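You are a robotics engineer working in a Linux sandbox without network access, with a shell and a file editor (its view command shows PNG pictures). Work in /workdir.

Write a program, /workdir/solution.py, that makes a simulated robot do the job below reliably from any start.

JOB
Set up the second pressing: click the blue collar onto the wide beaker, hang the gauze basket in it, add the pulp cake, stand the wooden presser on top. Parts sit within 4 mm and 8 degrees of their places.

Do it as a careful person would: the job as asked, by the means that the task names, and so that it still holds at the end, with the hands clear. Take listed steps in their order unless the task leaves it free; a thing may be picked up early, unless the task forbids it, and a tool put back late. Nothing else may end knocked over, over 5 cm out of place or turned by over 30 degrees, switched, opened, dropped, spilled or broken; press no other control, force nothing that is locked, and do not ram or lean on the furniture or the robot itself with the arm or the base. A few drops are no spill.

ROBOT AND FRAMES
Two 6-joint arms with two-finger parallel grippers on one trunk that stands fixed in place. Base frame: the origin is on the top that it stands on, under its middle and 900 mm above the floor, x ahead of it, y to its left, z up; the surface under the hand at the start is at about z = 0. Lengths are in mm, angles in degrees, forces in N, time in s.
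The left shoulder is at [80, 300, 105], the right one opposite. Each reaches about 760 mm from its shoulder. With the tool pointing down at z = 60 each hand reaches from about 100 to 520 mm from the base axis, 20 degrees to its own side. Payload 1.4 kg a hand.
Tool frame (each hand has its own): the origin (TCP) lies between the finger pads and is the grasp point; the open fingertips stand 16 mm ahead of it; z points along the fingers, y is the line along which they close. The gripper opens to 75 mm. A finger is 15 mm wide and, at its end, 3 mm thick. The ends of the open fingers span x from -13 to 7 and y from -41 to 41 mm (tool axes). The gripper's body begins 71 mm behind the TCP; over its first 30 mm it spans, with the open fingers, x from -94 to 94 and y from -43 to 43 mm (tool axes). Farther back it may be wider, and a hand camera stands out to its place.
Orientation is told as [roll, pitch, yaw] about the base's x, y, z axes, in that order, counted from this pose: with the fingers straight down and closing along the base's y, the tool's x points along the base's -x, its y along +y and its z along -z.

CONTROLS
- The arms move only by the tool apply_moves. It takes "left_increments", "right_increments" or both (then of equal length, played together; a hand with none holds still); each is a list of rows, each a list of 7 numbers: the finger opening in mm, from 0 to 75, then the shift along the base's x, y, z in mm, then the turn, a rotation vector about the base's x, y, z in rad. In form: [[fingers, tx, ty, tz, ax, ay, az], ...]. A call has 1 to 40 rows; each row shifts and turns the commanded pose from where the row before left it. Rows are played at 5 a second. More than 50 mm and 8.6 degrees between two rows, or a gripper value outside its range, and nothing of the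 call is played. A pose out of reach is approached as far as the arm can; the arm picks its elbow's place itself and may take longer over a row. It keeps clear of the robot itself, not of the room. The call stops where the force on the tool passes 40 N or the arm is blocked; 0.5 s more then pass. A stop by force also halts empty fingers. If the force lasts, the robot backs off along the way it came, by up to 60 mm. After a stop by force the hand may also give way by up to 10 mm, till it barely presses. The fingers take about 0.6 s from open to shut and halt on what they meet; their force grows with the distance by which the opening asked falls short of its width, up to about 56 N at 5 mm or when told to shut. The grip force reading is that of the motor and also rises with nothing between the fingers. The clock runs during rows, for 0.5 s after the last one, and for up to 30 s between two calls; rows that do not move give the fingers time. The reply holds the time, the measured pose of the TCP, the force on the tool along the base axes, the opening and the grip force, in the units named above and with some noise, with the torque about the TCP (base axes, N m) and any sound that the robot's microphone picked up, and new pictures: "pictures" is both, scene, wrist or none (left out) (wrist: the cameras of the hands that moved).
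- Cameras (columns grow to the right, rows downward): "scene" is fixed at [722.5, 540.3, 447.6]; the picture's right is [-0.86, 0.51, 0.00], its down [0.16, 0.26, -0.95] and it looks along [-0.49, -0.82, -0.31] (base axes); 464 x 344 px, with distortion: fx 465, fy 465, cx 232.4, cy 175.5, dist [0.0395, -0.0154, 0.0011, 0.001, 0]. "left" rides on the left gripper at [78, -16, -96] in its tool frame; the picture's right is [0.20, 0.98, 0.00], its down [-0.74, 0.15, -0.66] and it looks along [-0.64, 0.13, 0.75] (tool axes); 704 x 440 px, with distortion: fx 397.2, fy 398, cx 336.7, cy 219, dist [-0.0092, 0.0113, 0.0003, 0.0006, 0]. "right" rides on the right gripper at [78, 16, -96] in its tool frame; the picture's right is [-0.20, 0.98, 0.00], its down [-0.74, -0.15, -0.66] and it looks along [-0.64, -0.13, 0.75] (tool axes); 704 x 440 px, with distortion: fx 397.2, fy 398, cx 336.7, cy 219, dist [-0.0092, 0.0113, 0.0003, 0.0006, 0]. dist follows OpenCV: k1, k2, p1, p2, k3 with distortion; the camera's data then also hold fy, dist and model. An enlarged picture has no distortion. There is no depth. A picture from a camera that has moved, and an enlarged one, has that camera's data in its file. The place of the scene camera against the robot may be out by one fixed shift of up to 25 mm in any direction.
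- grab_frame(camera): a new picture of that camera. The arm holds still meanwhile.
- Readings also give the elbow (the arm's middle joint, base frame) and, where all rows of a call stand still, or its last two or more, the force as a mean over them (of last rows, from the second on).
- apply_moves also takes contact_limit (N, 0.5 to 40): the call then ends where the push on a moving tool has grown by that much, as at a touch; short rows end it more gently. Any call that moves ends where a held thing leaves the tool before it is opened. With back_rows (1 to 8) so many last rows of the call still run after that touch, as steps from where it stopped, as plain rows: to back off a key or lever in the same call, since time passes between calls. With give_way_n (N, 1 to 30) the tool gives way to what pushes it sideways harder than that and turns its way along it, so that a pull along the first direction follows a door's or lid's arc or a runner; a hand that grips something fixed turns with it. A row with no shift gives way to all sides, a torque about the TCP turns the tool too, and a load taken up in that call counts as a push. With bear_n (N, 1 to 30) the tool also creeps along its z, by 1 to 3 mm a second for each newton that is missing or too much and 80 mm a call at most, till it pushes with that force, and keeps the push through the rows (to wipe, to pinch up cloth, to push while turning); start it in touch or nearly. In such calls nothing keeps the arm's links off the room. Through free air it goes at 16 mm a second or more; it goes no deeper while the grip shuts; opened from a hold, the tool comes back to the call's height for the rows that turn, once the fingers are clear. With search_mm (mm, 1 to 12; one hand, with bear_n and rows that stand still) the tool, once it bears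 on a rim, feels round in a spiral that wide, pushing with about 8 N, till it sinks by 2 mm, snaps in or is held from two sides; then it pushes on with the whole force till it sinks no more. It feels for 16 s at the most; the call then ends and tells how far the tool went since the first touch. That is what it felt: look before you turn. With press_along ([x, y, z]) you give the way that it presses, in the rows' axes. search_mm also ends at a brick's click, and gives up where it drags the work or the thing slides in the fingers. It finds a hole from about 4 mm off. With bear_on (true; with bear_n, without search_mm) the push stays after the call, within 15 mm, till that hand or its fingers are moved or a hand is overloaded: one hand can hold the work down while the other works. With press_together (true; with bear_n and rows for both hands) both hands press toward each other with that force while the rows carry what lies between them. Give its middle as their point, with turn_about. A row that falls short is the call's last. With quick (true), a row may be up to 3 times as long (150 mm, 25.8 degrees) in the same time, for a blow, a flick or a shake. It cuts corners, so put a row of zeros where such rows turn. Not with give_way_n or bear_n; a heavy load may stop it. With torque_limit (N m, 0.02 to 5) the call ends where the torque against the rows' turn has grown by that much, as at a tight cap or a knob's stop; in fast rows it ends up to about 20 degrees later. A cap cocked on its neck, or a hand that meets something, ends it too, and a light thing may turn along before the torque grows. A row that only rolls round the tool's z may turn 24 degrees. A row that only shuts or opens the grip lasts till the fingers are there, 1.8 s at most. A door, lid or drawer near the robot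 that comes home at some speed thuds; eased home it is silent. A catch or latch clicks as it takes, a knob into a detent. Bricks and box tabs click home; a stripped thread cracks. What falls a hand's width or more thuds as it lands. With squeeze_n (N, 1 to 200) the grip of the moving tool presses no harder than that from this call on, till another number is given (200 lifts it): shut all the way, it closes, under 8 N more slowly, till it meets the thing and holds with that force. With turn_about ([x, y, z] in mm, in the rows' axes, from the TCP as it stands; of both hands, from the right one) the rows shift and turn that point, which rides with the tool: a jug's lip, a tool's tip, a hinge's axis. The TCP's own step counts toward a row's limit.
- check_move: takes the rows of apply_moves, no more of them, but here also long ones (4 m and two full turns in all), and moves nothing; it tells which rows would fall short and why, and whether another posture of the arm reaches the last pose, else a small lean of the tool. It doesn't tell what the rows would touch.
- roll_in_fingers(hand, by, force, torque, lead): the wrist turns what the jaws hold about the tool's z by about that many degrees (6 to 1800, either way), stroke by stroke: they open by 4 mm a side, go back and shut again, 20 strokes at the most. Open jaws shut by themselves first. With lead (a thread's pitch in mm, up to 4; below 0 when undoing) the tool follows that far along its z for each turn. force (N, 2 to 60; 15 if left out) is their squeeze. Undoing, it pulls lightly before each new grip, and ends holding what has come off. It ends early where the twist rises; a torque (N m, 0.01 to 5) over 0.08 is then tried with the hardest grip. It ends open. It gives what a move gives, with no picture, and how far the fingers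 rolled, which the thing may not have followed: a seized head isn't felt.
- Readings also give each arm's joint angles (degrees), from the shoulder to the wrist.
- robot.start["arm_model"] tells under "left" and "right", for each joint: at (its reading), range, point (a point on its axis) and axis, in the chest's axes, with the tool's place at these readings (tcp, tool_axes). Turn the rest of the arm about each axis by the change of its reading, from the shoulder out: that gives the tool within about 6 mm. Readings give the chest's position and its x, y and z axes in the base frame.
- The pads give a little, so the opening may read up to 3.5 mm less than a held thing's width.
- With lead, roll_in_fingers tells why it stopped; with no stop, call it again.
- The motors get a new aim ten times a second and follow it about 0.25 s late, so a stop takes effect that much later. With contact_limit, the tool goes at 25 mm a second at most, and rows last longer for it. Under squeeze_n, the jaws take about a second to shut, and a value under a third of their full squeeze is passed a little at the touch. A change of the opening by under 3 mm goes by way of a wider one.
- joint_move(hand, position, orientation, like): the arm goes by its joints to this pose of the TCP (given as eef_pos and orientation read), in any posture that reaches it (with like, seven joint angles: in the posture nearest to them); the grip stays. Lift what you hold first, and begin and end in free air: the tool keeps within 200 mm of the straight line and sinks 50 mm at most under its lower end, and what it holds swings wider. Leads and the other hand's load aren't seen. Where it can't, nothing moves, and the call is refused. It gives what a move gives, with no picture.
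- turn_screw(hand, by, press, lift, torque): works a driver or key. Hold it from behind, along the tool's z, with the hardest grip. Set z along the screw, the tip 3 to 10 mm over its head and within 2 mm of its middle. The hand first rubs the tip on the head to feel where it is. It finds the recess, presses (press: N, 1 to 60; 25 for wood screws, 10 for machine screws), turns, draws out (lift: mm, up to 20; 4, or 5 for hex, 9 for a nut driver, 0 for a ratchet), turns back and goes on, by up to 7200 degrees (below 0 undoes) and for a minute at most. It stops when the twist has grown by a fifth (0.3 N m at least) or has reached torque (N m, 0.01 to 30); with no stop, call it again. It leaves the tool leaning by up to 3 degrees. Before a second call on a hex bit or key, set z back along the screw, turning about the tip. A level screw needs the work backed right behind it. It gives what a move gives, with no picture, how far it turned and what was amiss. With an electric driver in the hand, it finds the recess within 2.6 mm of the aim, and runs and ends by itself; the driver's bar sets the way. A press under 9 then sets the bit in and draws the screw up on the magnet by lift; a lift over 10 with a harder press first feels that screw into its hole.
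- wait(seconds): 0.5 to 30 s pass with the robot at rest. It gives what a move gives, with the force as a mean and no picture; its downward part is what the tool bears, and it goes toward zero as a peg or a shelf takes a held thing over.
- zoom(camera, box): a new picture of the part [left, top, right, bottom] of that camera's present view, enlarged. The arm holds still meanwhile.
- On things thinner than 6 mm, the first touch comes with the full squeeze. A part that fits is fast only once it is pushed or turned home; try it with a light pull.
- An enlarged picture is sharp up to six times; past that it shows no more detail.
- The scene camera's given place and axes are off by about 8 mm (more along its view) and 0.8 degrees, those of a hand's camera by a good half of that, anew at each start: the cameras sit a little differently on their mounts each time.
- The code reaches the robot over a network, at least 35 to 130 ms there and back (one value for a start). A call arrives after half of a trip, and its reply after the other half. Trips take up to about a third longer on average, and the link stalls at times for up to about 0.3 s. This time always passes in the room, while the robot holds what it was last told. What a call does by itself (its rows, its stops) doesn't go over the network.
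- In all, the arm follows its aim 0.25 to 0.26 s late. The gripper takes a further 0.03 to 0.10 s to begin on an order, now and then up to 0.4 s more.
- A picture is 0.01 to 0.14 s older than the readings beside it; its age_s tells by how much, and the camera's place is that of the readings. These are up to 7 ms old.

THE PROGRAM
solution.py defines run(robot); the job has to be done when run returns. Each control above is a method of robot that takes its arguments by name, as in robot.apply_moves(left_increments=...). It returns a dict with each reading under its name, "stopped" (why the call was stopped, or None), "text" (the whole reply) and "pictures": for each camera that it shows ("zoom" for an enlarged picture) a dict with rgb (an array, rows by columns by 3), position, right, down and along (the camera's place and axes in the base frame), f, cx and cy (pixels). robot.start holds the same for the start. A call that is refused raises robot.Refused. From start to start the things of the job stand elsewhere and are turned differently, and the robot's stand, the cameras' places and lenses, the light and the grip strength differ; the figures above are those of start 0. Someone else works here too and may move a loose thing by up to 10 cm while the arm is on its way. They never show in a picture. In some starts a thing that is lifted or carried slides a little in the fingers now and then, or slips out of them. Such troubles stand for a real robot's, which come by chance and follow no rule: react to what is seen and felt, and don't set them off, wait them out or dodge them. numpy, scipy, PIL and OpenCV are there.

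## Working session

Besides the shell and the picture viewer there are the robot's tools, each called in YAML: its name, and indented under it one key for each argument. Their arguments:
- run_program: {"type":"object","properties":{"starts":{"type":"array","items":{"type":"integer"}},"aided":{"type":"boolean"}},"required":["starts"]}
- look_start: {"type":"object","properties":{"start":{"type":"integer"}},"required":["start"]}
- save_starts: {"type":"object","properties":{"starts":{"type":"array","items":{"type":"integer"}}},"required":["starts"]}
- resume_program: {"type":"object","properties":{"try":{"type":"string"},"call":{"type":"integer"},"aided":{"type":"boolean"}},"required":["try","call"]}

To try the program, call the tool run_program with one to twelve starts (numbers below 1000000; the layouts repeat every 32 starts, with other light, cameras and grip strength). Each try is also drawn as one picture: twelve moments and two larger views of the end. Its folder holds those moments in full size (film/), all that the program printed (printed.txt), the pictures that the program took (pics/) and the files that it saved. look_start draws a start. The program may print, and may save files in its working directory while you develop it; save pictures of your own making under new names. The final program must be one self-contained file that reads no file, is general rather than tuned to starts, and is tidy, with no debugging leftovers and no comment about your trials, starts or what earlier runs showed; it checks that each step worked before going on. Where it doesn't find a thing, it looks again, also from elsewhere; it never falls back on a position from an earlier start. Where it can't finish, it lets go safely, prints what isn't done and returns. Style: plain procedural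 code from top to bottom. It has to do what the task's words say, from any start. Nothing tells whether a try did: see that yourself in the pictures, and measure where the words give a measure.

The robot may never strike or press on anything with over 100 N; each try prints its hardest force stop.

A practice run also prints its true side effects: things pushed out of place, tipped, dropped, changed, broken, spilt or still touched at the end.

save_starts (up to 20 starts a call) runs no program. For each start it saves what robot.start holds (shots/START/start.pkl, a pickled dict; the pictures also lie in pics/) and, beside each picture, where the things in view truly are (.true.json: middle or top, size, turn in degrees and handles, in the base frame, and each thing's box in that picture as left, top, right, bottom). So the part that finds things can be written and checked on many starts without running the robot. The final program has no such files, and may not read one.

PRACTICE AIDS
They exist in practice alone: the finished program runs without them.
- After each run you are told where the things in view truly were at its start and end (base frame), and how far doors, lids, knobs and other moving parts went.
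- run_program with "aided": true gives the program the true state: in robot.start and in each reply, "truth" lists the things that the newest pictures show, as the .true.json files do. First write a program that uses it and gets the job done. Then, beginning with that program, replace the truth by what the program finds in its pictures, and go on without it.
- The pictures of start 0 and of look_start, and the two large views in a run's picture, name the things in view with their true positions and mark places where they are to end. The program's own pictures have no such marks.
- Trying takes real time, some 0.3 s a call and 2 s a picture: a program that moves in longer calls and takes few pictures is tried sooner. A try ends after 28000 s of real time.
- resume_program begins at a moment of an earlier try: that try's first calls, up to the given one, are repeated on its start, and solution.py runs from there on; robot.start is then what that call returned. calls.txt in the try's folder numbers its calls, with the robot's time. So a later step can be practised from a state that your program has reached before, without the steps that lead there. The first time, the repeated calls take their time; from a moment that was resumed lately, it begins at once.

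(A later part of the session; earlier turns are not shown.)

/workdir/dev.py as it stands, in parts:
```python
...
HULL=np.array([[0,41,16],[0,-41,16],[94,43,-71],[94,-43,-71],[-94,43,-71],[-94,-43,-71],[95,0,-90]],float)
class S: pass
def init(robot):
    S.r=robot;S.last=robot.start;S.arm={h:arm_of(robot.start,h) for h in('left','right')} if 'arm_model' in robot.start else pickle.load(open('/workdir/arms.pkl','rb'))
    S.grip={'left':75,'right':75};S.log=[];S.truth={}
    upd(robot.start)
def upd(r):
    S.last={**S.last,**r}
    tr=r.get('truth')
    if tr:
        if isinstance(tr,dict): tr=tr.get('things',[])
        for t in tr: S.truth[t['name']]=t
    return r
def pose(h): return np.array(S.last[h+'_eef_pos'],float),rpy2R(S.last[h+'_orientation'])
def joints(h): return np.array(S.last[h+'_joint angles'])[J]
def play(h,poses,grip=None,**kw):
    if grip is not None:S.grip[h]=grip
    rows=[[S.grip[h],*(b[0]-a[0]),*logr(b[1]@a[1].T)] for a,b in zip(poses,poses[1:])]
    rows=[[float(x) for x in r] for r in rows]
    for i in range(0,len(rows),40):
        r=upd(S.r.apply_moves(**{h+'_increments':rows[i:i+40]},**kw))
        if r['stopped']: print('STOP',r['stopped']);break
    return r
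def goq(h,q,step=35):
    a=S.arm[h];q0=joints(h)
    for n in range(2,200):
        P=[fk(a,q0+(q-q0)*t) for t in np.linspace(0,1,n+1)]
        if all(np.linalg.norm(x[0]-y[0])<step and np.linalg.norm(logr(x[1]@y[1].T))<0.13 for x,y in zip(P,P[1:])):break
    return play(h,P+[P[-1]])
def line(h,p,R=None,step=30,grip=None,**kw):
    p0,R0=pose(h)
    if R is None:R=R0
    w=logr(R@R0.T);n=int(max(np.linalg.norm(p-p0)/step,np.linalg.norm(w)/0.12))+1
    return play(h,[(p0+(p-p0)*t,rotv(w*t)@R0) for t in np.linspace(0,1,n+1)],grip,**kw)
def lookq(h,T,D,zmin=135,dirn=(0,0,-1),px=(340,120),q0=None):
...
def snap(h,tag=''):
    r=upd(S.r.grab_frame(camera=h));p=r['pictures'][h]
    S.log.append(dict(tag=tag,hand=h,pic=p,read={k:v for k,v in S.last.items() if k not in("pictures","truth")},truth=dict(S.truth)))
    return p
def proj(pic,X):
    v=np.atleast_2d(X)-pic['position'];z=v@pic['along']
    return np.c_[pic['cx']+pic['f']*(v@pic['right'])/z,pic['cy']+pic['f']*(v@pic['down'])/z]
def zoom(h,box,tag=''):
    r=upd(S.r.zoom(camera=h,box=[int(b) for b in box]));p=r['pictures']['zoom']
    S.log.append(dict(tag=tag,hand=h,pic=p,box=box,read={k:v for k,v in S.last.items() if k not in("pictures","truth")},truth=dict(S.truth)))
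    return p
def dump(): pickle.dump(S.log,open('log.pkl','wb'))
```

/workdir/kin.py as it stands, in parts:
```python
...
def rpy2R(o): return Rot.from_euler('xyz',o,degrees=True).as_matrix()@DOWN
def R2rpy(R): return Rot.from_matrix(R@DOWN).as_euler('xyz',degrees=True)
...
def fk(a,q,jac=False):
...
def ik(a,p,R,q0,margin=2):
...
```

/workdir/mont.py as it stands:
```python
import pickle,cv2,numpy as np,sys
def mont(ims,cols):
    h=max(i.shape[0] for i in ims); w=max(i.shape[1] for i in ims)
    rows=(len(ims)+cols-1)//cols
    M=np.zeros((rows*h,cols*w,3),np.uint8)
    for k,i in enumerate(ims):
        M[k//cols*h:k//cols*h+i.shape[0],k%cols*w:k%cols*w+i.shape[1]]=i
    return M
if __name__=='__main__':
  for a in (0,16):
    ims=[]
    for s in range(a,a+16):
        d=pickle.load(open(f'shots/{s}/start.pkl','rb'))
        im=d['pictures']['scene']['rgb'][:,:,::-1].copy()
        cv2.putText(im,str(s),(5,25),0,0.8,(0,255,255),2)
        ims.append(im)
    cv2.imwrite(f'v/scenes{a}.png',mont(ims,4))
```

View /workdir/v/a.png

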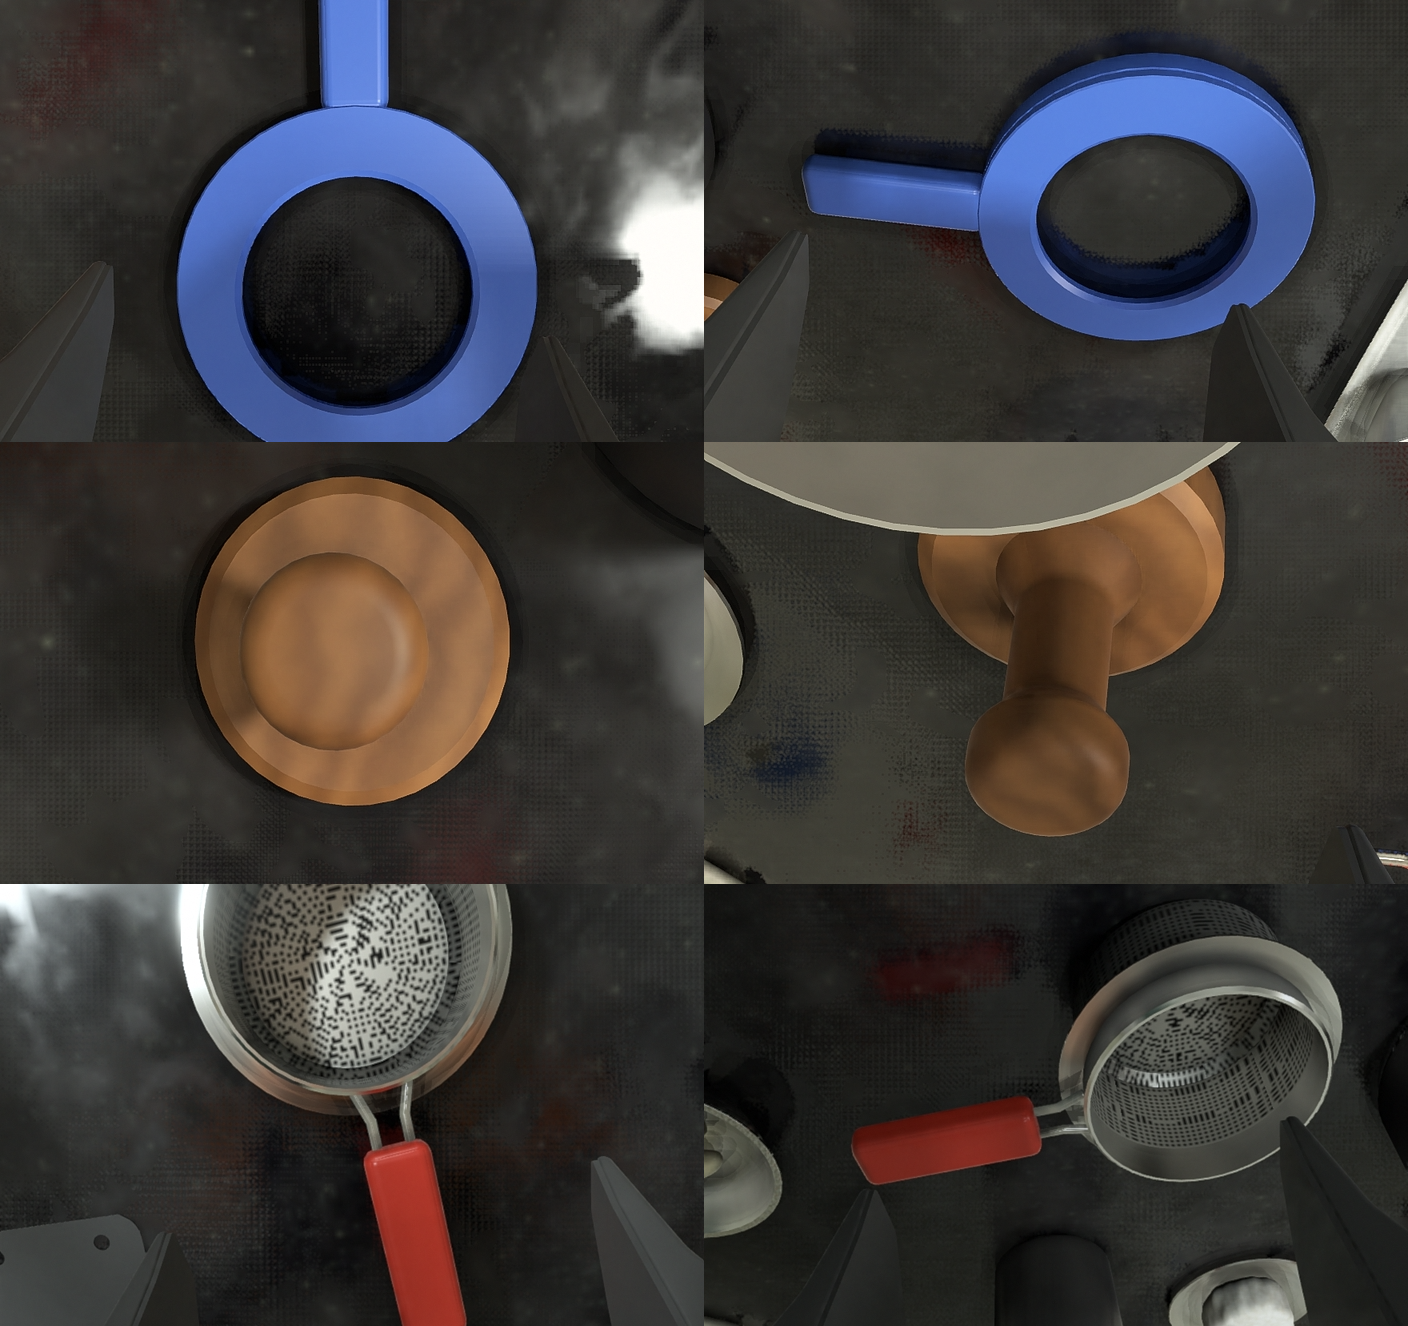

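View /workdir/v/b.png

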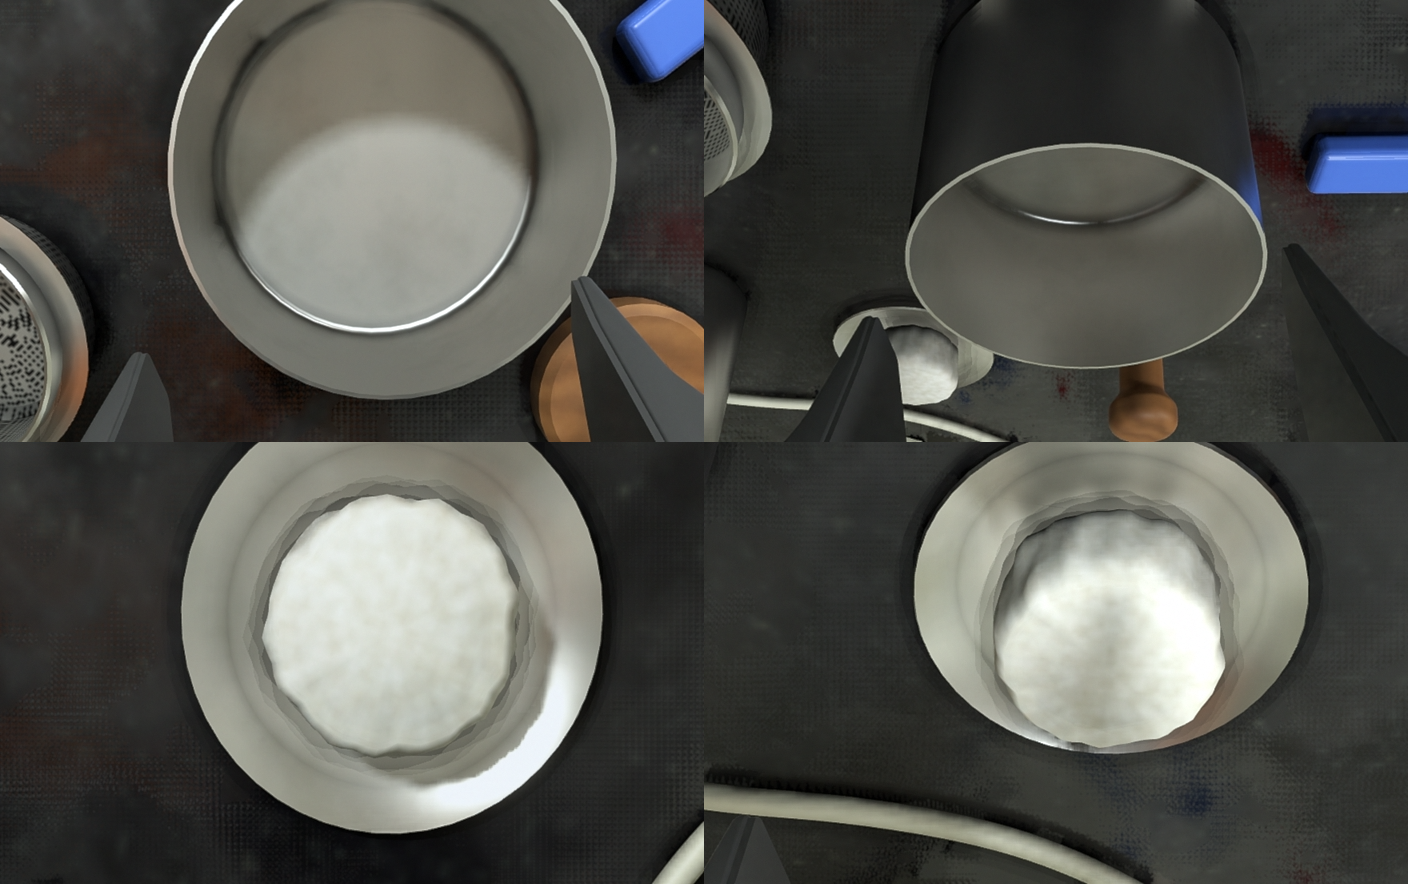

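View /workdir/runs/005_start1/film.png

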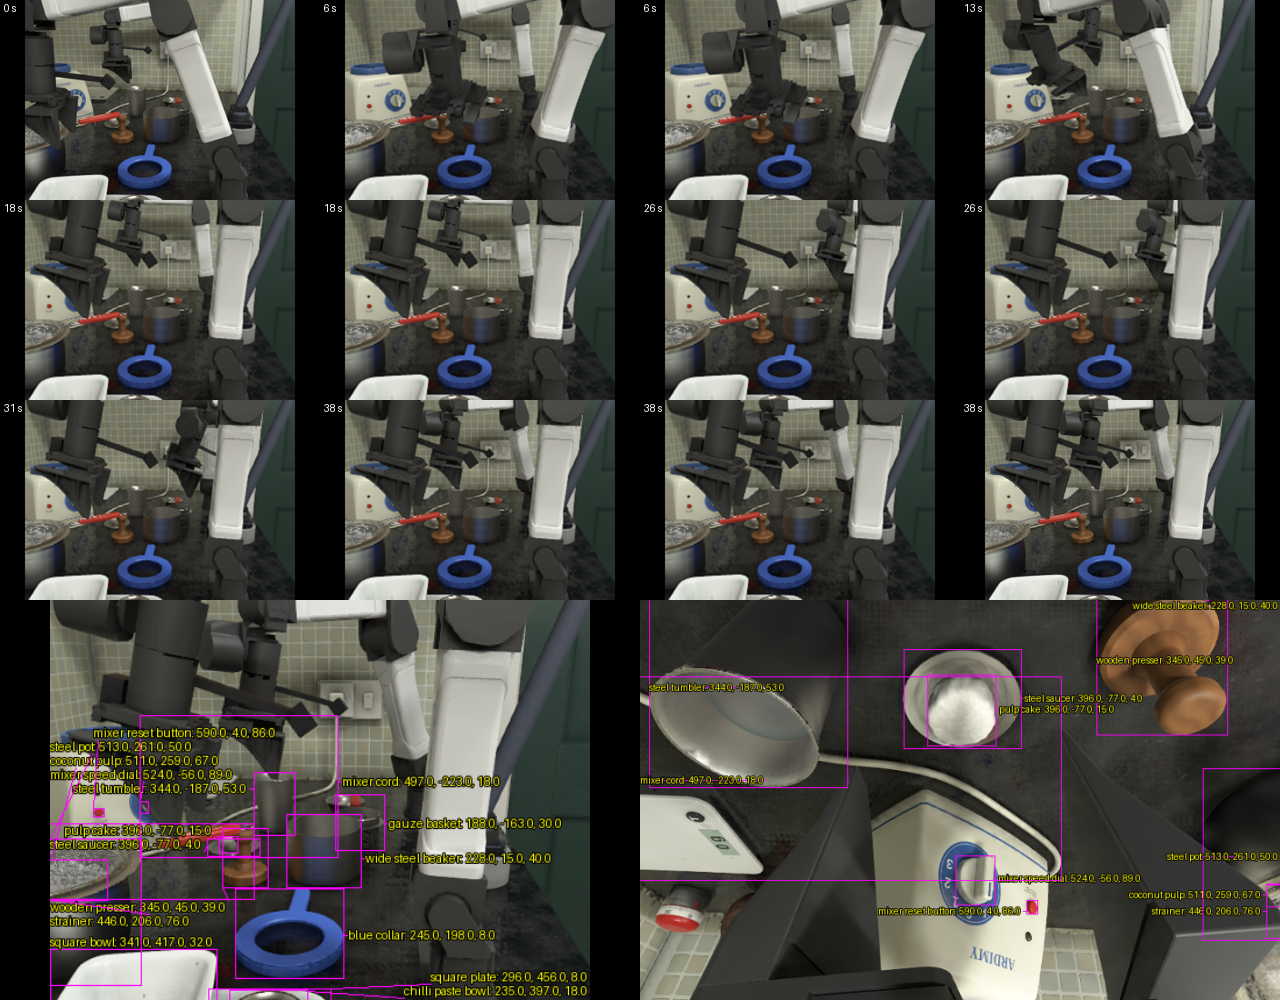

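```bash
cd /workdir; cat > ex2.py <<'E'
def run(robot):
    init(robot)
    np.set_printoptions(precision=2,suppress=True)
    h='right';a=S.arm[h]
    p,R=pose(h);line(h,p+[-40,0,70],rpy2R([0,-12,0]))
    out=[]
    q=np.array([40,15,85,68,90,20.])
    p,R=fk(a,q)
    print(robot.check_move(right_increments=[[75,0,0,1,0,0,0],[75,0,0,300,0,0,0]])['text'])
    r=upd(robot.joint_move(hand=h,position=list(p),orientation=list(R2rpy(R))));print(r['text'])
    out.append((q.copy(),joints(h),pose(h),r['right_force'],r['time_s']))
    for j in range(6):
        for d in [.5]*8+[-.5]*16+[.5]*8:
            q2=q.copy();q2[j]+=d
            r=play(h,[fk(a,q),fk(a,q2)]);q=q2
            out.append((q.copy(),joints(h),pose(h),r['right_force'],r['time_s']))
    rng=np.random.default_rng(0);qb=q.copy()
    for k in range(60):
        q2=qb+rng.uniform(-1,1,6)*[8,5,5,5,8,10]*(1 if k%2 else .3)
        q2[2]=min(q2[2],88)
        r=play(h,[fk(a,q+(q2-q)*t) for t in (0,.25,.5,.75,1)]);q=q2
        out.append((q.copy(),joints(h),pose(h),r['right_force'],r['time_s']))
        if k%3==0:
            r=upd(robot.wait(seconds=1.0));out.append((q.copy(),joints(h),pose(h),r['right_force'],r['time_s']))
    print(r['text'])
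    pickle.dump(out,open('fr.pkl','wb'))
E
cat kin.py dev.py ex2.py > solution.py
```

```text
(no output)
```

run_program:
  starts: [1]

```text
start 1: the program ran to its end; ended at 265 s after 275 calls; force stops 0; side effects: none; picture: runs/006_start1/film.png
truly, at the start (base frame, mm): wide steel beaker middle [228.0, 15.0, 40.0], turned -90.0 degrees; gauze basket middle [188.0, -163.0, 30.0], turned -84.0 degrees; pulp cake middle [396.0, -77.0, 15.0], turned -93.0 degrees; wooden presser middle [345.0, 45.0, 39.0], turned -90.0 degrees; blue collar middle [245.0, 198.0, 8.0], turned -88.0 degrees; strainer middle [446.0, 206.0, 76.0], turned -140.0 degrees; coconut pulp middle [511.0, 259.0, 67.0]; steel tumbler middle [344.0, -187.0, 53.0], turned -90.0 degrees; steel pot middle [513.0, 261.0, 50.0], turned -90.0 degrees; mixer cord middle [497.0, -223.0, 18.0]; square bowl middle [341.0, 417.0, 32.0], turned -78.0 degrees; kitchen scale tare button middle [545.0, -364.0, 19.0], slid to -0.0 (shut 0.0, open 2.0); garlic bowl middle [220.0, -330.0, 12.0], turned -90.0 degrees; chilli paste bowl middle [235.0, 397.0, 18.0], turned -90.0 degrees; square plate middle [296.0, 456.0, 8.0], turned -85.0 degrees; steel saucer middle [396.0, -77.0, 4.0], turned -93.0 degrees
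truly, at the end (base frame, mm): wide steel beaker middle [228.0, 15.0, 40.0], turned -90.0 degrees; gauze basket middle [188.0, -163.0, 30.0], turned -84.0 degrees; pulp cake middle [396.0, -77.0, 15.0], turned -93.0 degrees; wooden presser middle [345.0, 45.0, 39.0], turned -90.0 degrees; blue collar middle [245.0, 198.0, 8.0], turned -88.0 degrees; strainer middle [446.0, 206.0, 76.0], turned -140.0 degrees; steel tumbler middle [344.0, -187.0, 53.0], turned -90.0 degrees; coconut pulp middle [511.0, 259.0, 67.0]; steel pot middle [513.0, 261.0, 50.0], turned -90.0 degrees; steel saucer middle [396.0, -77.0, 4.0], turned -93.0 degrees; square bowl middle [341.0, 417.0, 32.0], turned -78.0 degrees; mixer speed dial middle [524.0, -56.0, 89.0], turned to -0.0 degrees (shut 0.0, open 105.0); chilli paste bowl middle [235.0, 397.0, 18.0], turned -90.0 degrees; square plate middle [296.0, 456.0, 8.0], turned -85.0 degrees; mixer cord middle [497.0, -223.0, 18.0]; garlic bowl middle [220.0, -330.0, 12.0], turned -90.0 degrees
truly, parts that move: kitchen scale tare button slides from 0 (shut) to 2 (open) mm: -0 at the start, -0 to -0 on the way, -0 at the end; mixer speed dial turns from 0 (shut) to 105 (open) degrees: -0 at the start, -0 to -0 on the way, -0 at the end
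right hand would fall short: row 2 (row 2: joint 4 at its end (1 is at the shoulder); short by 272.0 mm and 0.0 degrees; no clear posture reaches the last pose from here)
time_s: 2.4
left_eef_pos: [397.4, 294.8, 122.2]
left_orientation: [-0.6, -0.8, 0.2]
left_force: [1.0, -0.7, 0.5]
left_ft_torque: [0.01, 0.03, 0.0]
left_opening: 75.0
left_gripper_force: 0.1
left_joint angles: [0.5, 23.8, 0.0, 76.3, 79.2, 89.4, 0.7]
left_elbow: [187.4, 296.2, 346.0]
right_eef_pos: [315.5, -65.8, 139.0]
right_orientation: [4.2, -11.3, 21.4]
right_force: [0.7, 1.5, 1.7]
right_ft_torque: [-0.06, 0.01, 0.04]
right_opening: 75.1
right_gripper_force: 0.0
right_joint angles: [40.1, 14.4, 0.0, 84.4, 69.1, 89.6, 18.2]
right_elbow: [124.3, -245.9, 359.2]
chest position: [0.1, 0.1, 105.0]
chest axes: [[1.0, 0.0001, 0.0], [-0.0001, 1.0, 0.0], [0.0, 0.0, 1.0]]
time_s: 264.9
left_eef_pos: [397.5, 294.8, 122.3]
left_orientation: [-0.6, -0.8, 0.2]
left_force: [0.3, 0.3, 0.3]
left_ft_torque: [0.01, -0.02, 0.02]
left_opening: 75.0
left_gripper_force: 0.1
left_joint angles: [0.5, 23.8, 0.0, 76.2, 79.2, 89.4, 0.6]
left_elbow: [187.4, 296.2, 346.0]
right_eef_pos: [319.5, -99.3, 131.5]
right_orientation: [3.9, -7.4, 19.0]
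right_force: [2.5, 1.7, 1.4]
right_ft_torque: [0.0, -0.04, -0.03]
right_opening: 75.1
right_gripper_force: 0.1
right_joint angles: [34.8, 13.9, 0.0, 86.7, 71.2, 88.3, 15.6]
right_elbow: [130.2, -251.4, 360.9]
right joints allow a turn about the tool's z of: [100.0, -140.0]
chest position: [0.1, 0.1, 105.0]
chest axes: [[1.0, 0.0, 0.0], [0.0, 1.0, 0.0], [0.0, 0.0, 1.0]]
```

```bash
cd /workdir; python3 -c "import matplotlib; print(matplotlib.__version__)"; python3 - <<'E'
import pickle,numpy as np
np.set_printoptions(precision=1,suppress=True,linewidth=200)
o=pickle.load(open('runs/006_start1/fr.pkl','rb'))
qc=np.array([x[0] for x in o]);qm=np.array([x[1] for x in o])
for j in range(6):
    s=slice(1+32*j,33+32*j)
    print(j,'cmd',qc[s,j]-qc[0,j]);print('  got',qm[s,j]-qc[0,j])
for i in range(193,225): print(qc[i]-qc[i-1],qm[i]-qc[i],np.array(o[i][3]),o[i][4])
E
```

```text
0 cmd [ 0.5  1.   1.5  2.   2.5  3.   3.5  4.   3.5  3.   2.5  2.   1.5  1.   0.5  0.  -0.5 -1.  -1.5 -2.  -2.5 -3.  -3.5 -4.  -3.5 -3.  -2.5 -2.  -1.5 -1.  -0.5  0. ]
  got [ 0.3  0.5  0.9  1.5  1.9  2.5  2.9  3.4  3.3  3.1  2.9  2.3  1.8  1.4  0.8  0.3 -0.1 -0.7 -1.1 -1.5 -2.1 -2.6 -3.  -3.6 -3.5 -3.2 -2.9 -2.4 -2.  -1.5 -1.  -0.5]
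1 cmd [ 0.5  1.   1.5  2.   2.5  3.   3.5  4.   3.5  3.   2.5  2.   1.5  1.   0.5  0.  -0.5 -1.  -1.5 -2.  -2.5 -3.  -3.5 -4.  -3.5 -3.  -2.5 -2.  -1.5 -1.  -0.5  0. ]
  got [-0.5 -0.2  0.3  0.7  1.2  1.7  2.1  2.7  2.8  2.8  2.7  2.7  2.7  2.4  2.2  1.5  1.2  0.5 -0.4 -0.6 -0.8 -2.1 -2.2 -2.6 -2.6 -2.6 -2.5 -2.5 -2.5 -2.  -1.6 -1.1]
2 cmd [ 0.5  1.   1.5  2.   2.5  3.   3.5  4.   3.5  3.   2.5  2.   1.5  1.   0.5  0.  -0.5 -1.  -1.5 -2.  -2.5 -3.  -3.5 -4.  -3.5 -3.  -2.5 -2.  -1.5 -1.  -0.5  0. ]
  got [-0.1  0.6  1.1  1.4  2.   2.5  3.   3.2  3.2  3.2  3.2  2.8  2.   2.   1.5  1.2  0.6  0.1 -0.2 -0.9 -1.6 -1.8 -2.3 -2.8 -2.8 -2.8 -2.8 -2.8 -2.4 -1.7 -0.9 -0.6]
3 cmd [ 0.5  1.   1.5  2.   2.5  3.   3.5  4.   3.5  3.   2.5  2.   1.5  1.   0.5  0.  -0.5 -1.  -1.5 -2.  -2.5 -3.  -3.5 -4.  -3.5 -3.  -2.5 -2.  -1.5 -1.  -0.5  0. ]
  got [ 0.1  0.1  0.8  1.2  1.7  2.   2.9  3.4  3.6  3.6  3.4  2.7  2.3  1.5  1.4  1.   0.6  0.  -0.4 -1.1 -1.5 -2.1 -2.5 -3.  -3.2 -3.3 -3.2 -2.8 -2.6 -1.8 -1.2 -0.7]
4 cmd [ 0.5  1.   1.5  2.   2.5  3.   3.5  4.   3.5  3.   2.5  2.   1.5  1.   0.5  0.  -0.5 -1.  -1.5 -2.  -2.5 -3.  -3.5 -4.  -3.5 -3.  -2.5 -2.  -1.5 -1.  -0.5  0. ]
  got [-0.2  0.   0.7  1.2  1.3  2.   2.6  3.2  3.2  3.1  3.1  2.9  2.4  1.9  1.5  0.6  0.3  0.1 -0.5 -0.8 -1.7 -2.  -2.3 -3.2 -3.2 -3.1 -2.9 -2.8 -2.3 -2.  -1.3 -0.9]
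5 cmd [ 0.5  1.   1.5  2.   2.5  3.   3.5  4.   3.5  3.   2.5  2.   1.5  1.   0.5  0.  -0.5 -1.  -1.5 -2.  -2.5 -3.  -3.5 -4.  -3.5 -3.  -2.5 -2.  -1.5 -1.  -0.5  0. ]
  got [-0.2  0.2  0.5  1.   1.8  2.2  2.6  3.   3.2  3.1  3.1  2.8  2.2  1.7  1.4  0.8  0.4 -0.2 -0.7 -1.2 -1.8 -2.3 -2.8 -3.4 -3.4 -3.4 -3.1 -2.7 -2.3 -1.8 -1.3 -0.8]
[ 0.7 -0.7 -1.4 -1.5  1.5  2.5] [-0.6  0.4  1.2  0.7 -1.  -1. ] [-1.6 -1.4 -2.1] 152.4
[0. 0. 0. 0. 0. 0.] [-0.5  0.4  0.6  0.7 -0.8 -0.7] [-2.  -1.1 -1.3] 153.9
[  1.    3.    1.8   5.8   3.5 -12.4] [-0.5 -0.7 -1.  -0.7 -1.2  0.9] [ 0.6 -0.1  0.9] 155.4
[ 0.  -3.7  0.3 -5.3 -3.3 10.2] [-0.3  1.1 -0.7  0.7  0.8 -0.9] [3.  2.5 1. ] 156.9
[-4.9  0.6 -5.4 -2.8  1.   2.7] [ 0.4  0.6  0.8  0.9 -0.2 -0.8] [-0.9 -0.5 -1.5] 158.3
[0. 0. 0. 0. 0. 0.] [ 0.3  0.5  0.8  0.6 -0.2 -0.7] [-0.5  0.5 -1.5] 159.8
[ 3.8  0.4  6.2  5.2 -1.8 -2. ] [-0.5  0.  -0.8 -0.8  0.7  0.6] [0.5 0.5 0.5] 161.2
[ 2.5 -0.8 -5.1  0.8 -0.5 -4.7] [-0.3  0.7  1.6 -0.8  0.7  1.1] [ 0.1 -1.  -3. ] 162.6
[-3.1  2.3  5.  -2.6 -0.1  2.7] [ 0.6 -1.3 -0.6  0.6  0.9 -0.5] [-0.5 -0.1  1.5] 163.9
[0. 0. 0. 0. 0. 0.] [ 0.6 -1.2 -0.5  0.4  0.9 -0.4] [0.7 0.1 1.5] 165.5
[ 1.6 -2.8 -2.4  4.3 -4.7  3.5] [-0.4  1.2  1.5 -1.1  1.1 -0.9] [ 0.2 -1.5 -2.2] 166.9
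[-3.5  2.6  1.9 -4.7  6.2 -5.1] [ 0.4 -0.8 -0.5  0.9 -1.2  0.8] [-1.4 -0.9  0.9] 168.2
[-0.6 -4.5 -1.4  3.7 -6.1 -6.3] [ 0.4  1.1  0.7 -0.9  1.1  1. ] [-0.7  1.3 -1.6] 169.6
[0. 0. 0. 0. 0. 0.] [ 0.3  1.1  0.6 -0.6  0.7  0.6] [-0.5  0.5 -1.6] 171.1
[ 2.2  2.6 -0.7 -2.7  3.3 10. ] [-0.5 -0.9  1.   0.9 -1.  -1.3] [-3.  -2.8 -2. ] 172.5
[-4.3  5.3 -0.1 -4.2  3.   7.5] [ 0.4 -0.9  1.2  0.8 -0.8 -1.1] [-3.1 -2.9 -1.7] 173.8
[ 4.5 -3.1  1.3  3.7 -1.5 -5.6] [-0.3  1.3 -0.3 -0.9  0.5  1. ] [ 1.9  1.6 -0.2] 175.2
[0. 0. 0. 0. 0. 0.] [-0.3  1.3 -0.3 -0.5  0.5  0.7] [2.5 1.2 0.4] 176.8
[ 7.5 -1.8  2.6  0.2 -0.1  2.7] [-0.6  1.4 -0.8 -0.5  0.3 -0.8] [2.9 2.5 1.1] 178.1
[-7.6  1.1 -1.9  1.3 -2.3 -4.3] [ 0.3  0.3  1.2 -0.8  0.7  0.5] [-1.6 -0.2 -2.1] 179.7
[ 7.2  4.  -5.5  2.3  9.5  7.8] [-0.5 -1.1  1.1 -0.8 -1.6 -1.1] [-3.4 -4.3 -1.1] 181.0
[0. 0. 0. 0. 0. 0.] [-0.4 -1.1  1.1 -0.5 -0.8 -0.4] [-2.4 -3.6 -1.6] 182.6
[ -8.5  -3.3   6.   -2.7  -7.8 -10.7] [ 0.5  1.1 -0.5  0.5  1.3  1.5] [2.8 2.3 1. ] 183.9
[ 6.5  2.8 -3.5 -0.6 -0.8 10.2] [-0.4 -0.9  0.9  0.5  0.6 -1.3] [-2.7 -3.5 -2.6] 185.3
[ -7.   -3.5   2.7  -1.8   2.  -11.5] [ 0.4  1.4 -0.9  0.8 -0.8  1.4] [3.  3.1 2.1] 186.6
[0. 0. 0. 0. 0. 0.] [ 0.4  1.2 -0.5  0.4 -0.8  0.4] [3.6 3.3 1.2] 188.2
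[ 6.3 -0.6  2.7 -2.9  4.4 -5.8] [-0.3  1.4 -0.7  0.7 -1.2  1. ] [4.  3.4 1.9] 189.6
[-4.9 -0.3 -1.6  4.5 -6.6  7.1] [ 0.5  1.3  0.8 -1.   1.4 -1.1] [ 0.1  1.1 -1.1] 190.9
[ 7.  -2.5 -5.2 -2.3  2.5  2.6] [-0.4  1.3  0.9  0.9 -0.9 -0.6] [ 1.3  0.2 -1.7] 192.4
[0. 0. 0. 0. 0. 0.] [-0.3  1.2  0.8  0.8 -0.7 -0.5] [ 0.6 -0.9 -1.8] 193.9
[-4.7  2.9  3.1  1.9  0.1 -0.3] [ 0.5 -1.2 -0.7 -0.8 -0.5 -0.3] [-0.2  0.2  1.8] 195.3
[ 5.9 -1.5  1.2  1.2  4.  -7.8] [-0.3  0.3 -0.6 -0.6 -0.9  0.9] [1.3 1.8 1.5] 196.8Traceback (most recent call last):
  File "<string>", line 1, in <module>
    import matplotlib; print(matplotlib.__version__)
    ^^^^^^^^^^^^^^^^^
ModuleNotFoundError: No module named 'matplotlib'
```

```bash
cd /workdir; cat > ex3.py <<'E'
def run(robot):
    init(robot)
    np.set_printoptions(precision=1,suppress=True)
    for h in('left','right'):
        p,R=pose(h);line(h,p+[-40,0,70],rpy2R([0,-12,0]))
    T=np.array([250,150,150.])
    q,c=lookq('right',T+[0,0,30],300,dirn=(0.25,1,0),zmin=150,px=(340,110));goq('right',q);print(q,c,pose('right'))
    for yaw,g in((-104,55),(-14,55),(-14,0),(-59,55)):
        q,e=ik(S.arm['left'],T,rpy2R([0,0,yaw]),[30,0,90,85,90,0]);goq('left',q);print(q,e)
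        play('left',[pose('left')]*5,grip=g)
        pic=snap('right');u=proj(pic,T+[0,0,30])[0]
        zoom('right',[u[0]-150,max(0,u[1]-110),u[0]+150,u[1]+90])
        snap('left')
    dump()
E
cat kin.py dev.py ex3.py > solution.py
```

```text
(no output)
```

run_program:
  starts: [27]

```text
start 27: the program ran to its end; ended at 24 s after 23 calls; force stops 0; side effects: none; picture: runs/007_start27/film.png
truly, at the start (base frame, mm): wide steel beaker middle [228.0, 15.0, 40.0], turned -90.0 degrees; gauze basket middle [217.0, -175.0, 30.0], turned -98.0 degrees; pulp cake middle [388.0, -56.0, 15.0], turned -92.0 degrees; wooden presser middle [345.0, 45.0, 39.0], turned -90.0 degrees; blue collar middle [264.0, 213.0, 8.0], turned -90.0 degrees; strainer middle [447.0, 206.0, 76.0], turned -139.0 degrees; coconut pulp middle [512.0, 260.0, 67.0]; steel tumbler middle [344.0, -187.0, 53.0], turned -90.0 degrees; steel pot middle [513.0, 261.0, 50.0], turned -90.0 degrees; mixer cord middle [497.0, -223.0, 18.0]; square bowl middle [341.0, 417.0, 32.0], turned -78.0 degrees; kitchen scale tare button middle [545.0, -364.0, 19.0], slid to -0.0 (shut 0.0, open 2.0); garlic bowl middle [220.0, -330.0, 12.0], turned -90.0 degrees; chilli paste bowl middle [235.0, 397.0, 18.0], turned -90.0 degrees; square plate middle [296.0, 456.0, 8.0], turned -85.0 degrees; steel saucer middle [388.0, -56.0, 4.0], turned -92.0 degrees
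truly, at the end (base frame, mm): wide steel beaker middle [228.0, 15.0, 40.0], turned -90.0 degrees; gauze basket middle [217.0, -175.0, 30.0], turned -98.0 degrees; pulp cake middle [388.0, -56.0, 15.0], turned -92.0 degrees; wooden presser middle [345.0, 45.0, 39.0], turned -90.0 degrees; blue collar middle [264.0, 213.0, 8.0], turned -90.0 degrees; strainer middle [447.0, 206.0, 76.0], turned -139.0 degrees; chilli paste bowl middle [235.0, 397.0, 18.0], turned -90.0 degrees; steel tumbler middle [344.0, -187.0, 53.0], turned -90.0 degrees; coconut pulp middle [512.0, 260.0, 67.0]; steel saucer middle [388.0, -56.0, 4.0], turned -92.0 degrees; steel pot middle [513.0, 261.0, 50.0], turned -90.0 degrees; square bowl middle [341.0, 417.0, 32.0], turned -78.0 degrees; square plate middle [296.0, 456.0, 8.0], turned -85.0 degrees; mixer speed dial middle [524.0, -56.0, 89.0], turned to -0.0 degrees (shut 0.0, open 105.0); garlic bowl middle [220.0, -330.0, 12.0], turned -90.0 degrees; peeled garlic clove middle [230.0, -331.0, 8.0]
truly, parts that move: kitchen scale tare button slides from 0 (shut) to 2 (open) mm: -0 at the start, -0 to -0 on the way, -0 at the end; mixer reset button slides from 0 (shut) to 3 (open) mm: -0 at the start, -0 to -0 on the way, -0 at the end; mixer speed dial turns from 0 (shut) to 105 (open) degrees: -0 at the start, -0 to -0 on the way, -0 at the end
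[ 50.1 -32.5 129.1  22.6  64.3 -17.1] 0.0676972904863906 (array([207.5, -27.5, 209. ]), array([[-0.1, -1. ,  0.2],
       [-0.5,  0.2,  0.9],
       [-0.9, -0. , -0.5]]))
[ 47.   -1.8 100.6  81.1  90.  -57. ] 0.004918618272055025
[34.6  2.5 96.3 81.2 90.  20.6] 0.03333859655390844
[34.6  2.5 96.3 81.2 90.  20.6] 0.03333859655390844
[ 41.4   2.7  96.2  81.2  90.  -17.6] 0.022662378096713495
```

```bash
cd /workdir; python3 - <<'E'
import pickle,cv2,glob,numpy as np
from mont import mont
from kin import *
exec(open('dev.py').read())
L=pickle.load(open(sorted(glob.glob('runs/*/log.pkl'))[-1],'rb'))
ims=[]
for l in L:
    if 'box' in l:
        im=l['pic']['rgb'][:,:,::-1].astype(float); im=(255*(im/255)**.6).astype(np.uint8).copy()
        p=np.array(l['read']['left_eef_pos']);R=rpy2R(l['read']['left_orientation'])
        for z in (16,0,-20,-40,-60):
            for ax,c in ((0,(0,0,255)),(1,(0,255,0))):
                for t in range(-40,41,10):
                    v=np.array([0,0,z*1.]);v[ax]=t
                    u=proj(l['pic'],p+R@v)[0];cv2.circle(im,(int(u[0]),int(u[1])),2 if t else 3,c,-1)
        ims.append(im)
cv2.imwrite('v/a.png',mont(ims,2))
E
```

```text
(no output)
```

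View /workdir/v/a.png

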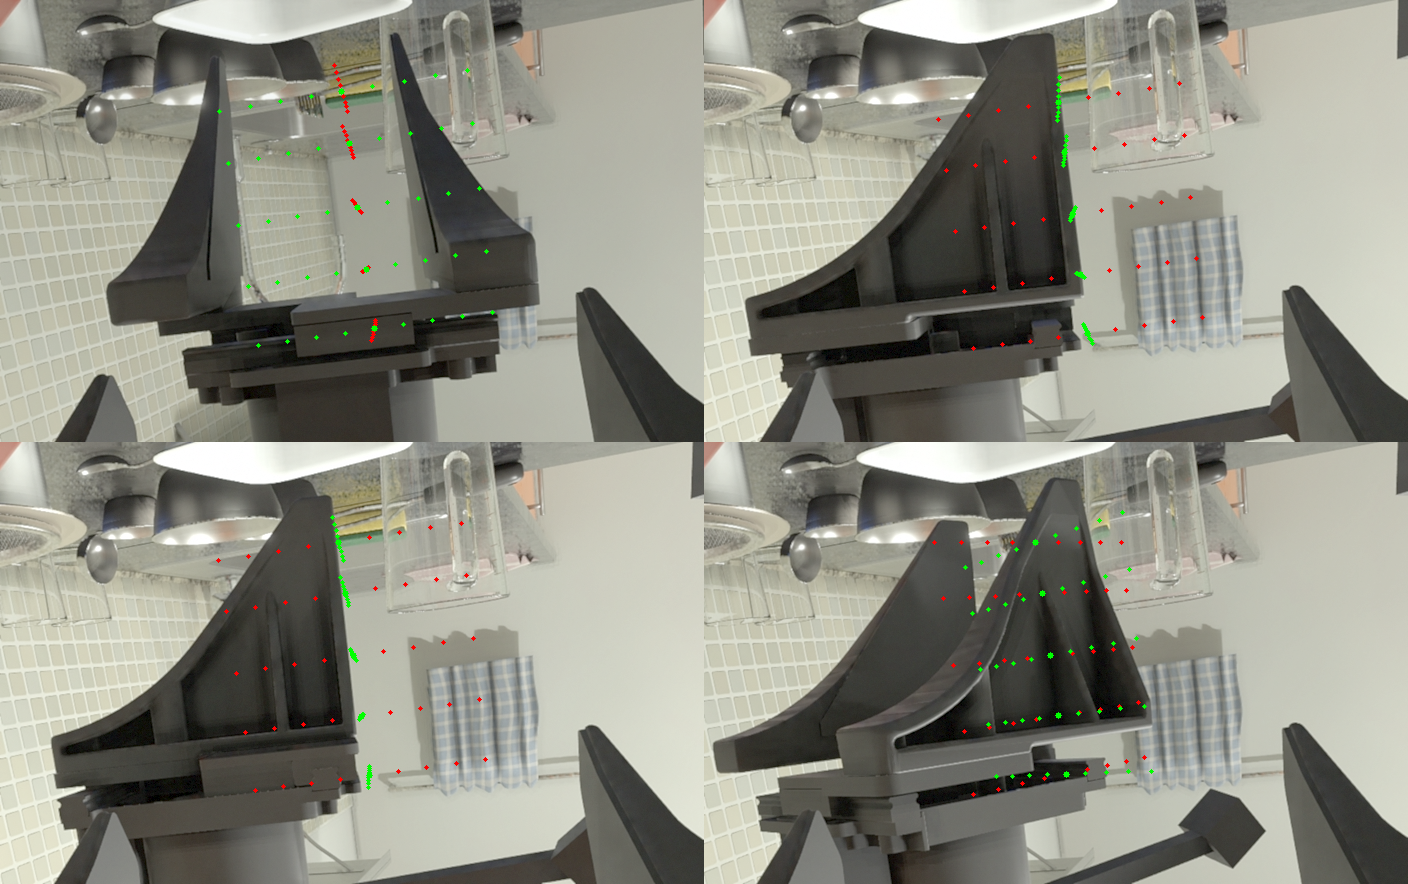

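```bash
cd /workdir; cat > ex4.py <<'E'
def run(robot):
    init(robot)
    np.set_printoptions(precision=1,suppress=True)
    for h in('left','right'):
        p,R=pose(h);line(h,p+[-40,0,70],rpy2R([0,-12,0]))
    B=S.truth['gauze basket'];C=S.truth['blue collar']
    def ctr(t,o): y=np.radians(t['yaw']);return np.array(t['centre'])-o*np.array([np.cos(y),np.sin(y),0])
    plan=[('right','basket',ctr(B,10),(0.1,1,-.3),(1,0.4,-.3),(1,0,-1),(0,0,-1)),('right','cake',S.truth['pulp cake']['centre'],(1,.4,-.4)),
          ('left','collar',ctr(C,10),(1,-.3,-.35),(1,0,-1),(0,0,-1)),('left','presser',S.truth['wooden presser']['centre'],(.7,-1,-.4),(0.7,-1,-1.5))]
    for h,n,T,*ds in plan:
        if n=='collar': goq('right',np.array([0,0,90,80,90,0.]))
        for dirn in ds:
            q,c=lookq(h,T,300 if dirn[2]>-1 else 260,dirn=dirn,zmin=135)
            qs=np.linspace(joints(h),q,20);print(n,q,c,min((fk(S.arm[h],x)[0]+HULL@fk(S.arm[h],x)[1].T)[:,2].min() for x in qs))
            goq(h,q)
            pic=snap(h,n);u=proj(pic,T)[0]
            w=190 if n in('basket','collar') else 110
            z=zoom(h,[max(0,u[0]-w),max(0,u[1]-w*.63),min(704,u[0]+w),min(440,u[1]+w*.63)],n)
    dump()
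E
cat kin.py dev.py ex4.py > solution.py
```

```text
(no output)
```

run_program:
  starts: [17]
  aided: true

```text
start 17: the program ran to its end; ended at 36 s after 33 calls; force stops 0; side effects: none; picture: runs/008_start17/film.png
truly, at the start (base frame, mm): wide steel beaker middle [228.0, 65.0, 40.0], turned -90.0 degrees; gauze basket middle [197.0, -121.0, 30.0], turned -89.0 degrees; pulp cake middle [375.0, -23.0, 15.0], turned -90.0 degrees; wooden presser middle [345.0, 95.0, 39.0], turned -90.0 degrees; blue collar middle [266.0, 249.0, 8.0], turned 32.0 degrees; strainer middle [447.0, 257.0, 76.0], turned -139.0 degrees; coconut pulp middle [511.0, 311.0, 67.0]; steel pot middle [513.0, 311.0, 50.0], turned -90.0 degrees; kitchen scale tare button middle [545.0, -314.0, 19.0], slid to -0.0 (shut 0.0, open 2.0); steel tumbler middle [344.0, -137.0, 53.0], turned -90.0 degrees; mixer cord middle [497.0, -173.0, 18.0]; peeled garlic clove middle [230.0, -281.0, 8.0]; square bowl middle [341.0, 467.0, 32.0], turned -78.0 degrees; garlic bowl middle [220.0, -280.0, 12.0], turned -90.0 degrees; kitchen scale middle [600.0, -400.0, 9.0], turned 180.0 degrees; square plate middle [296.0, 506.0, 8.0], turned -85.0 degrees
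truly, at the end (base frame, mm): wide steel beaker middle [228.0, 65.0, 40.0], turned -90.0 degrees; gauze basket middle [197.0, -121.0, 30.0], turned -89.0 degrees; pulp cake middle [375.0, -23.0, 15.0], turned -90.0 degrees; wooden presser middle [345.0, 95.0, 39.0], turned -90.0 degrees; blue collar middle [266.0, 249.0, 8.0], turned 32.0 degrees; peeled garlic clove middle [230.0, -281.0, 8.0]; garlic bowl middle [220.0, -280.0, 12.0], turned -90.0 degrees; steel tumbler middle [344.0, -137.0, 53.0], turned -90.0 degrees; peeled garlic clove middle [210.0, -278.0, 8.0]; strainer middle [447.0, 257.0, 76.0], turned -139.0 degrees; mixer plug middle [260.0, -523.0, 210.0], turned -180.0 degrees; steel saucer middle [375.0, -23.0, 4.0], turned -90.0 degrees; mixer speed dial middle [524.0, -6.0, 89.0], turned to -0.0 degrees (shut 0.0, open 105.0); mixer cord middle [497.0, -173.0, 18.0]; coconut pulp middle [511.0, 311.0, 67.0]; socket switch middle [182.0, -530.0, 209.0], turned to 8.0 degrees (shut -8.0, open 8.0)
truly, parts that move: kitchen scale tare button slides from 0 (shut) to 2 (open) mm: -0 at the start, -0 to -0 on the way, -0 at the end; mixer speed dial turns from 0 (shut) to 105 (open) degrees: -0 at the start, -0 to -0 on the way, -0 at the end; mixer reset button slides from 0 (shut) to 3 (open) mm: -0 at the start, -0 to -0 on the way, -0 at the end; socket switch turns from -8 (shut) to 8 (open) degrees: 8 at the start, 8 to 8 on the way, 8 at the end
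basket [ 15.3 -40.9 124.4  83.   65.4 -72.6] 2.078029124834293 134.41043648532747
basket [101.4 -38.8 124.9  83.  118.3  68.4] 1.80251306657601 126.31155927099785
basket [ 74.  -18.8 113.3  78.8 105.3  66. ] 0.06850778260047631 133.14446566945585
basket [ 18.1  -8.8 111.8  83.   63.3  66.1] 0.050314120586890665 125.06760691927117
cake [ 53.6 -11.5 110.9  54.9 101.9  23.1] 1.5536932779042798 113.8801098311729
collar [ 16.6 -54.7 127.8  83.   88.2  -4.3] 2.7200998845646027 134.3866490643574
collar [ 23.2 -29.8 119.7  79.8  92.6  13.7] 0.8826507863182811 134.70917878059197
collar [-22.5  -9.8 115.9  83.   64.9  58.7] 0.10061758860258727 120.72728309630168
presser [  8.  -28.8 123.6  61.7  61.8 -47.4] 0.5755279063667794 112.63971343680214
presser [ 27.4   5.7  89.2  77.   78.1 -26.5] 0.021726538842916695 138.87817902300128
```

```bash
cd /workdir; python3 - <<'E'
import pickle,cv2,glob,numpy as np
from mont import mont
f=sorted(glob.glob('runs/*/log.pkl'))[-1];print(f)
L=pickle.load(open(f,'rb'))
ims=[(255*(l['pic']['rgb'][::-1,::-1,::-1]/255)**.7).astype(np.uint8) for l in L if 'box' in l]
cv2.imwrite('v/a.png',mont([ims[i] for i in (0,1,4,5,8,9)],2))
E
```

```text
runs/008_start17/log.pkl
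```

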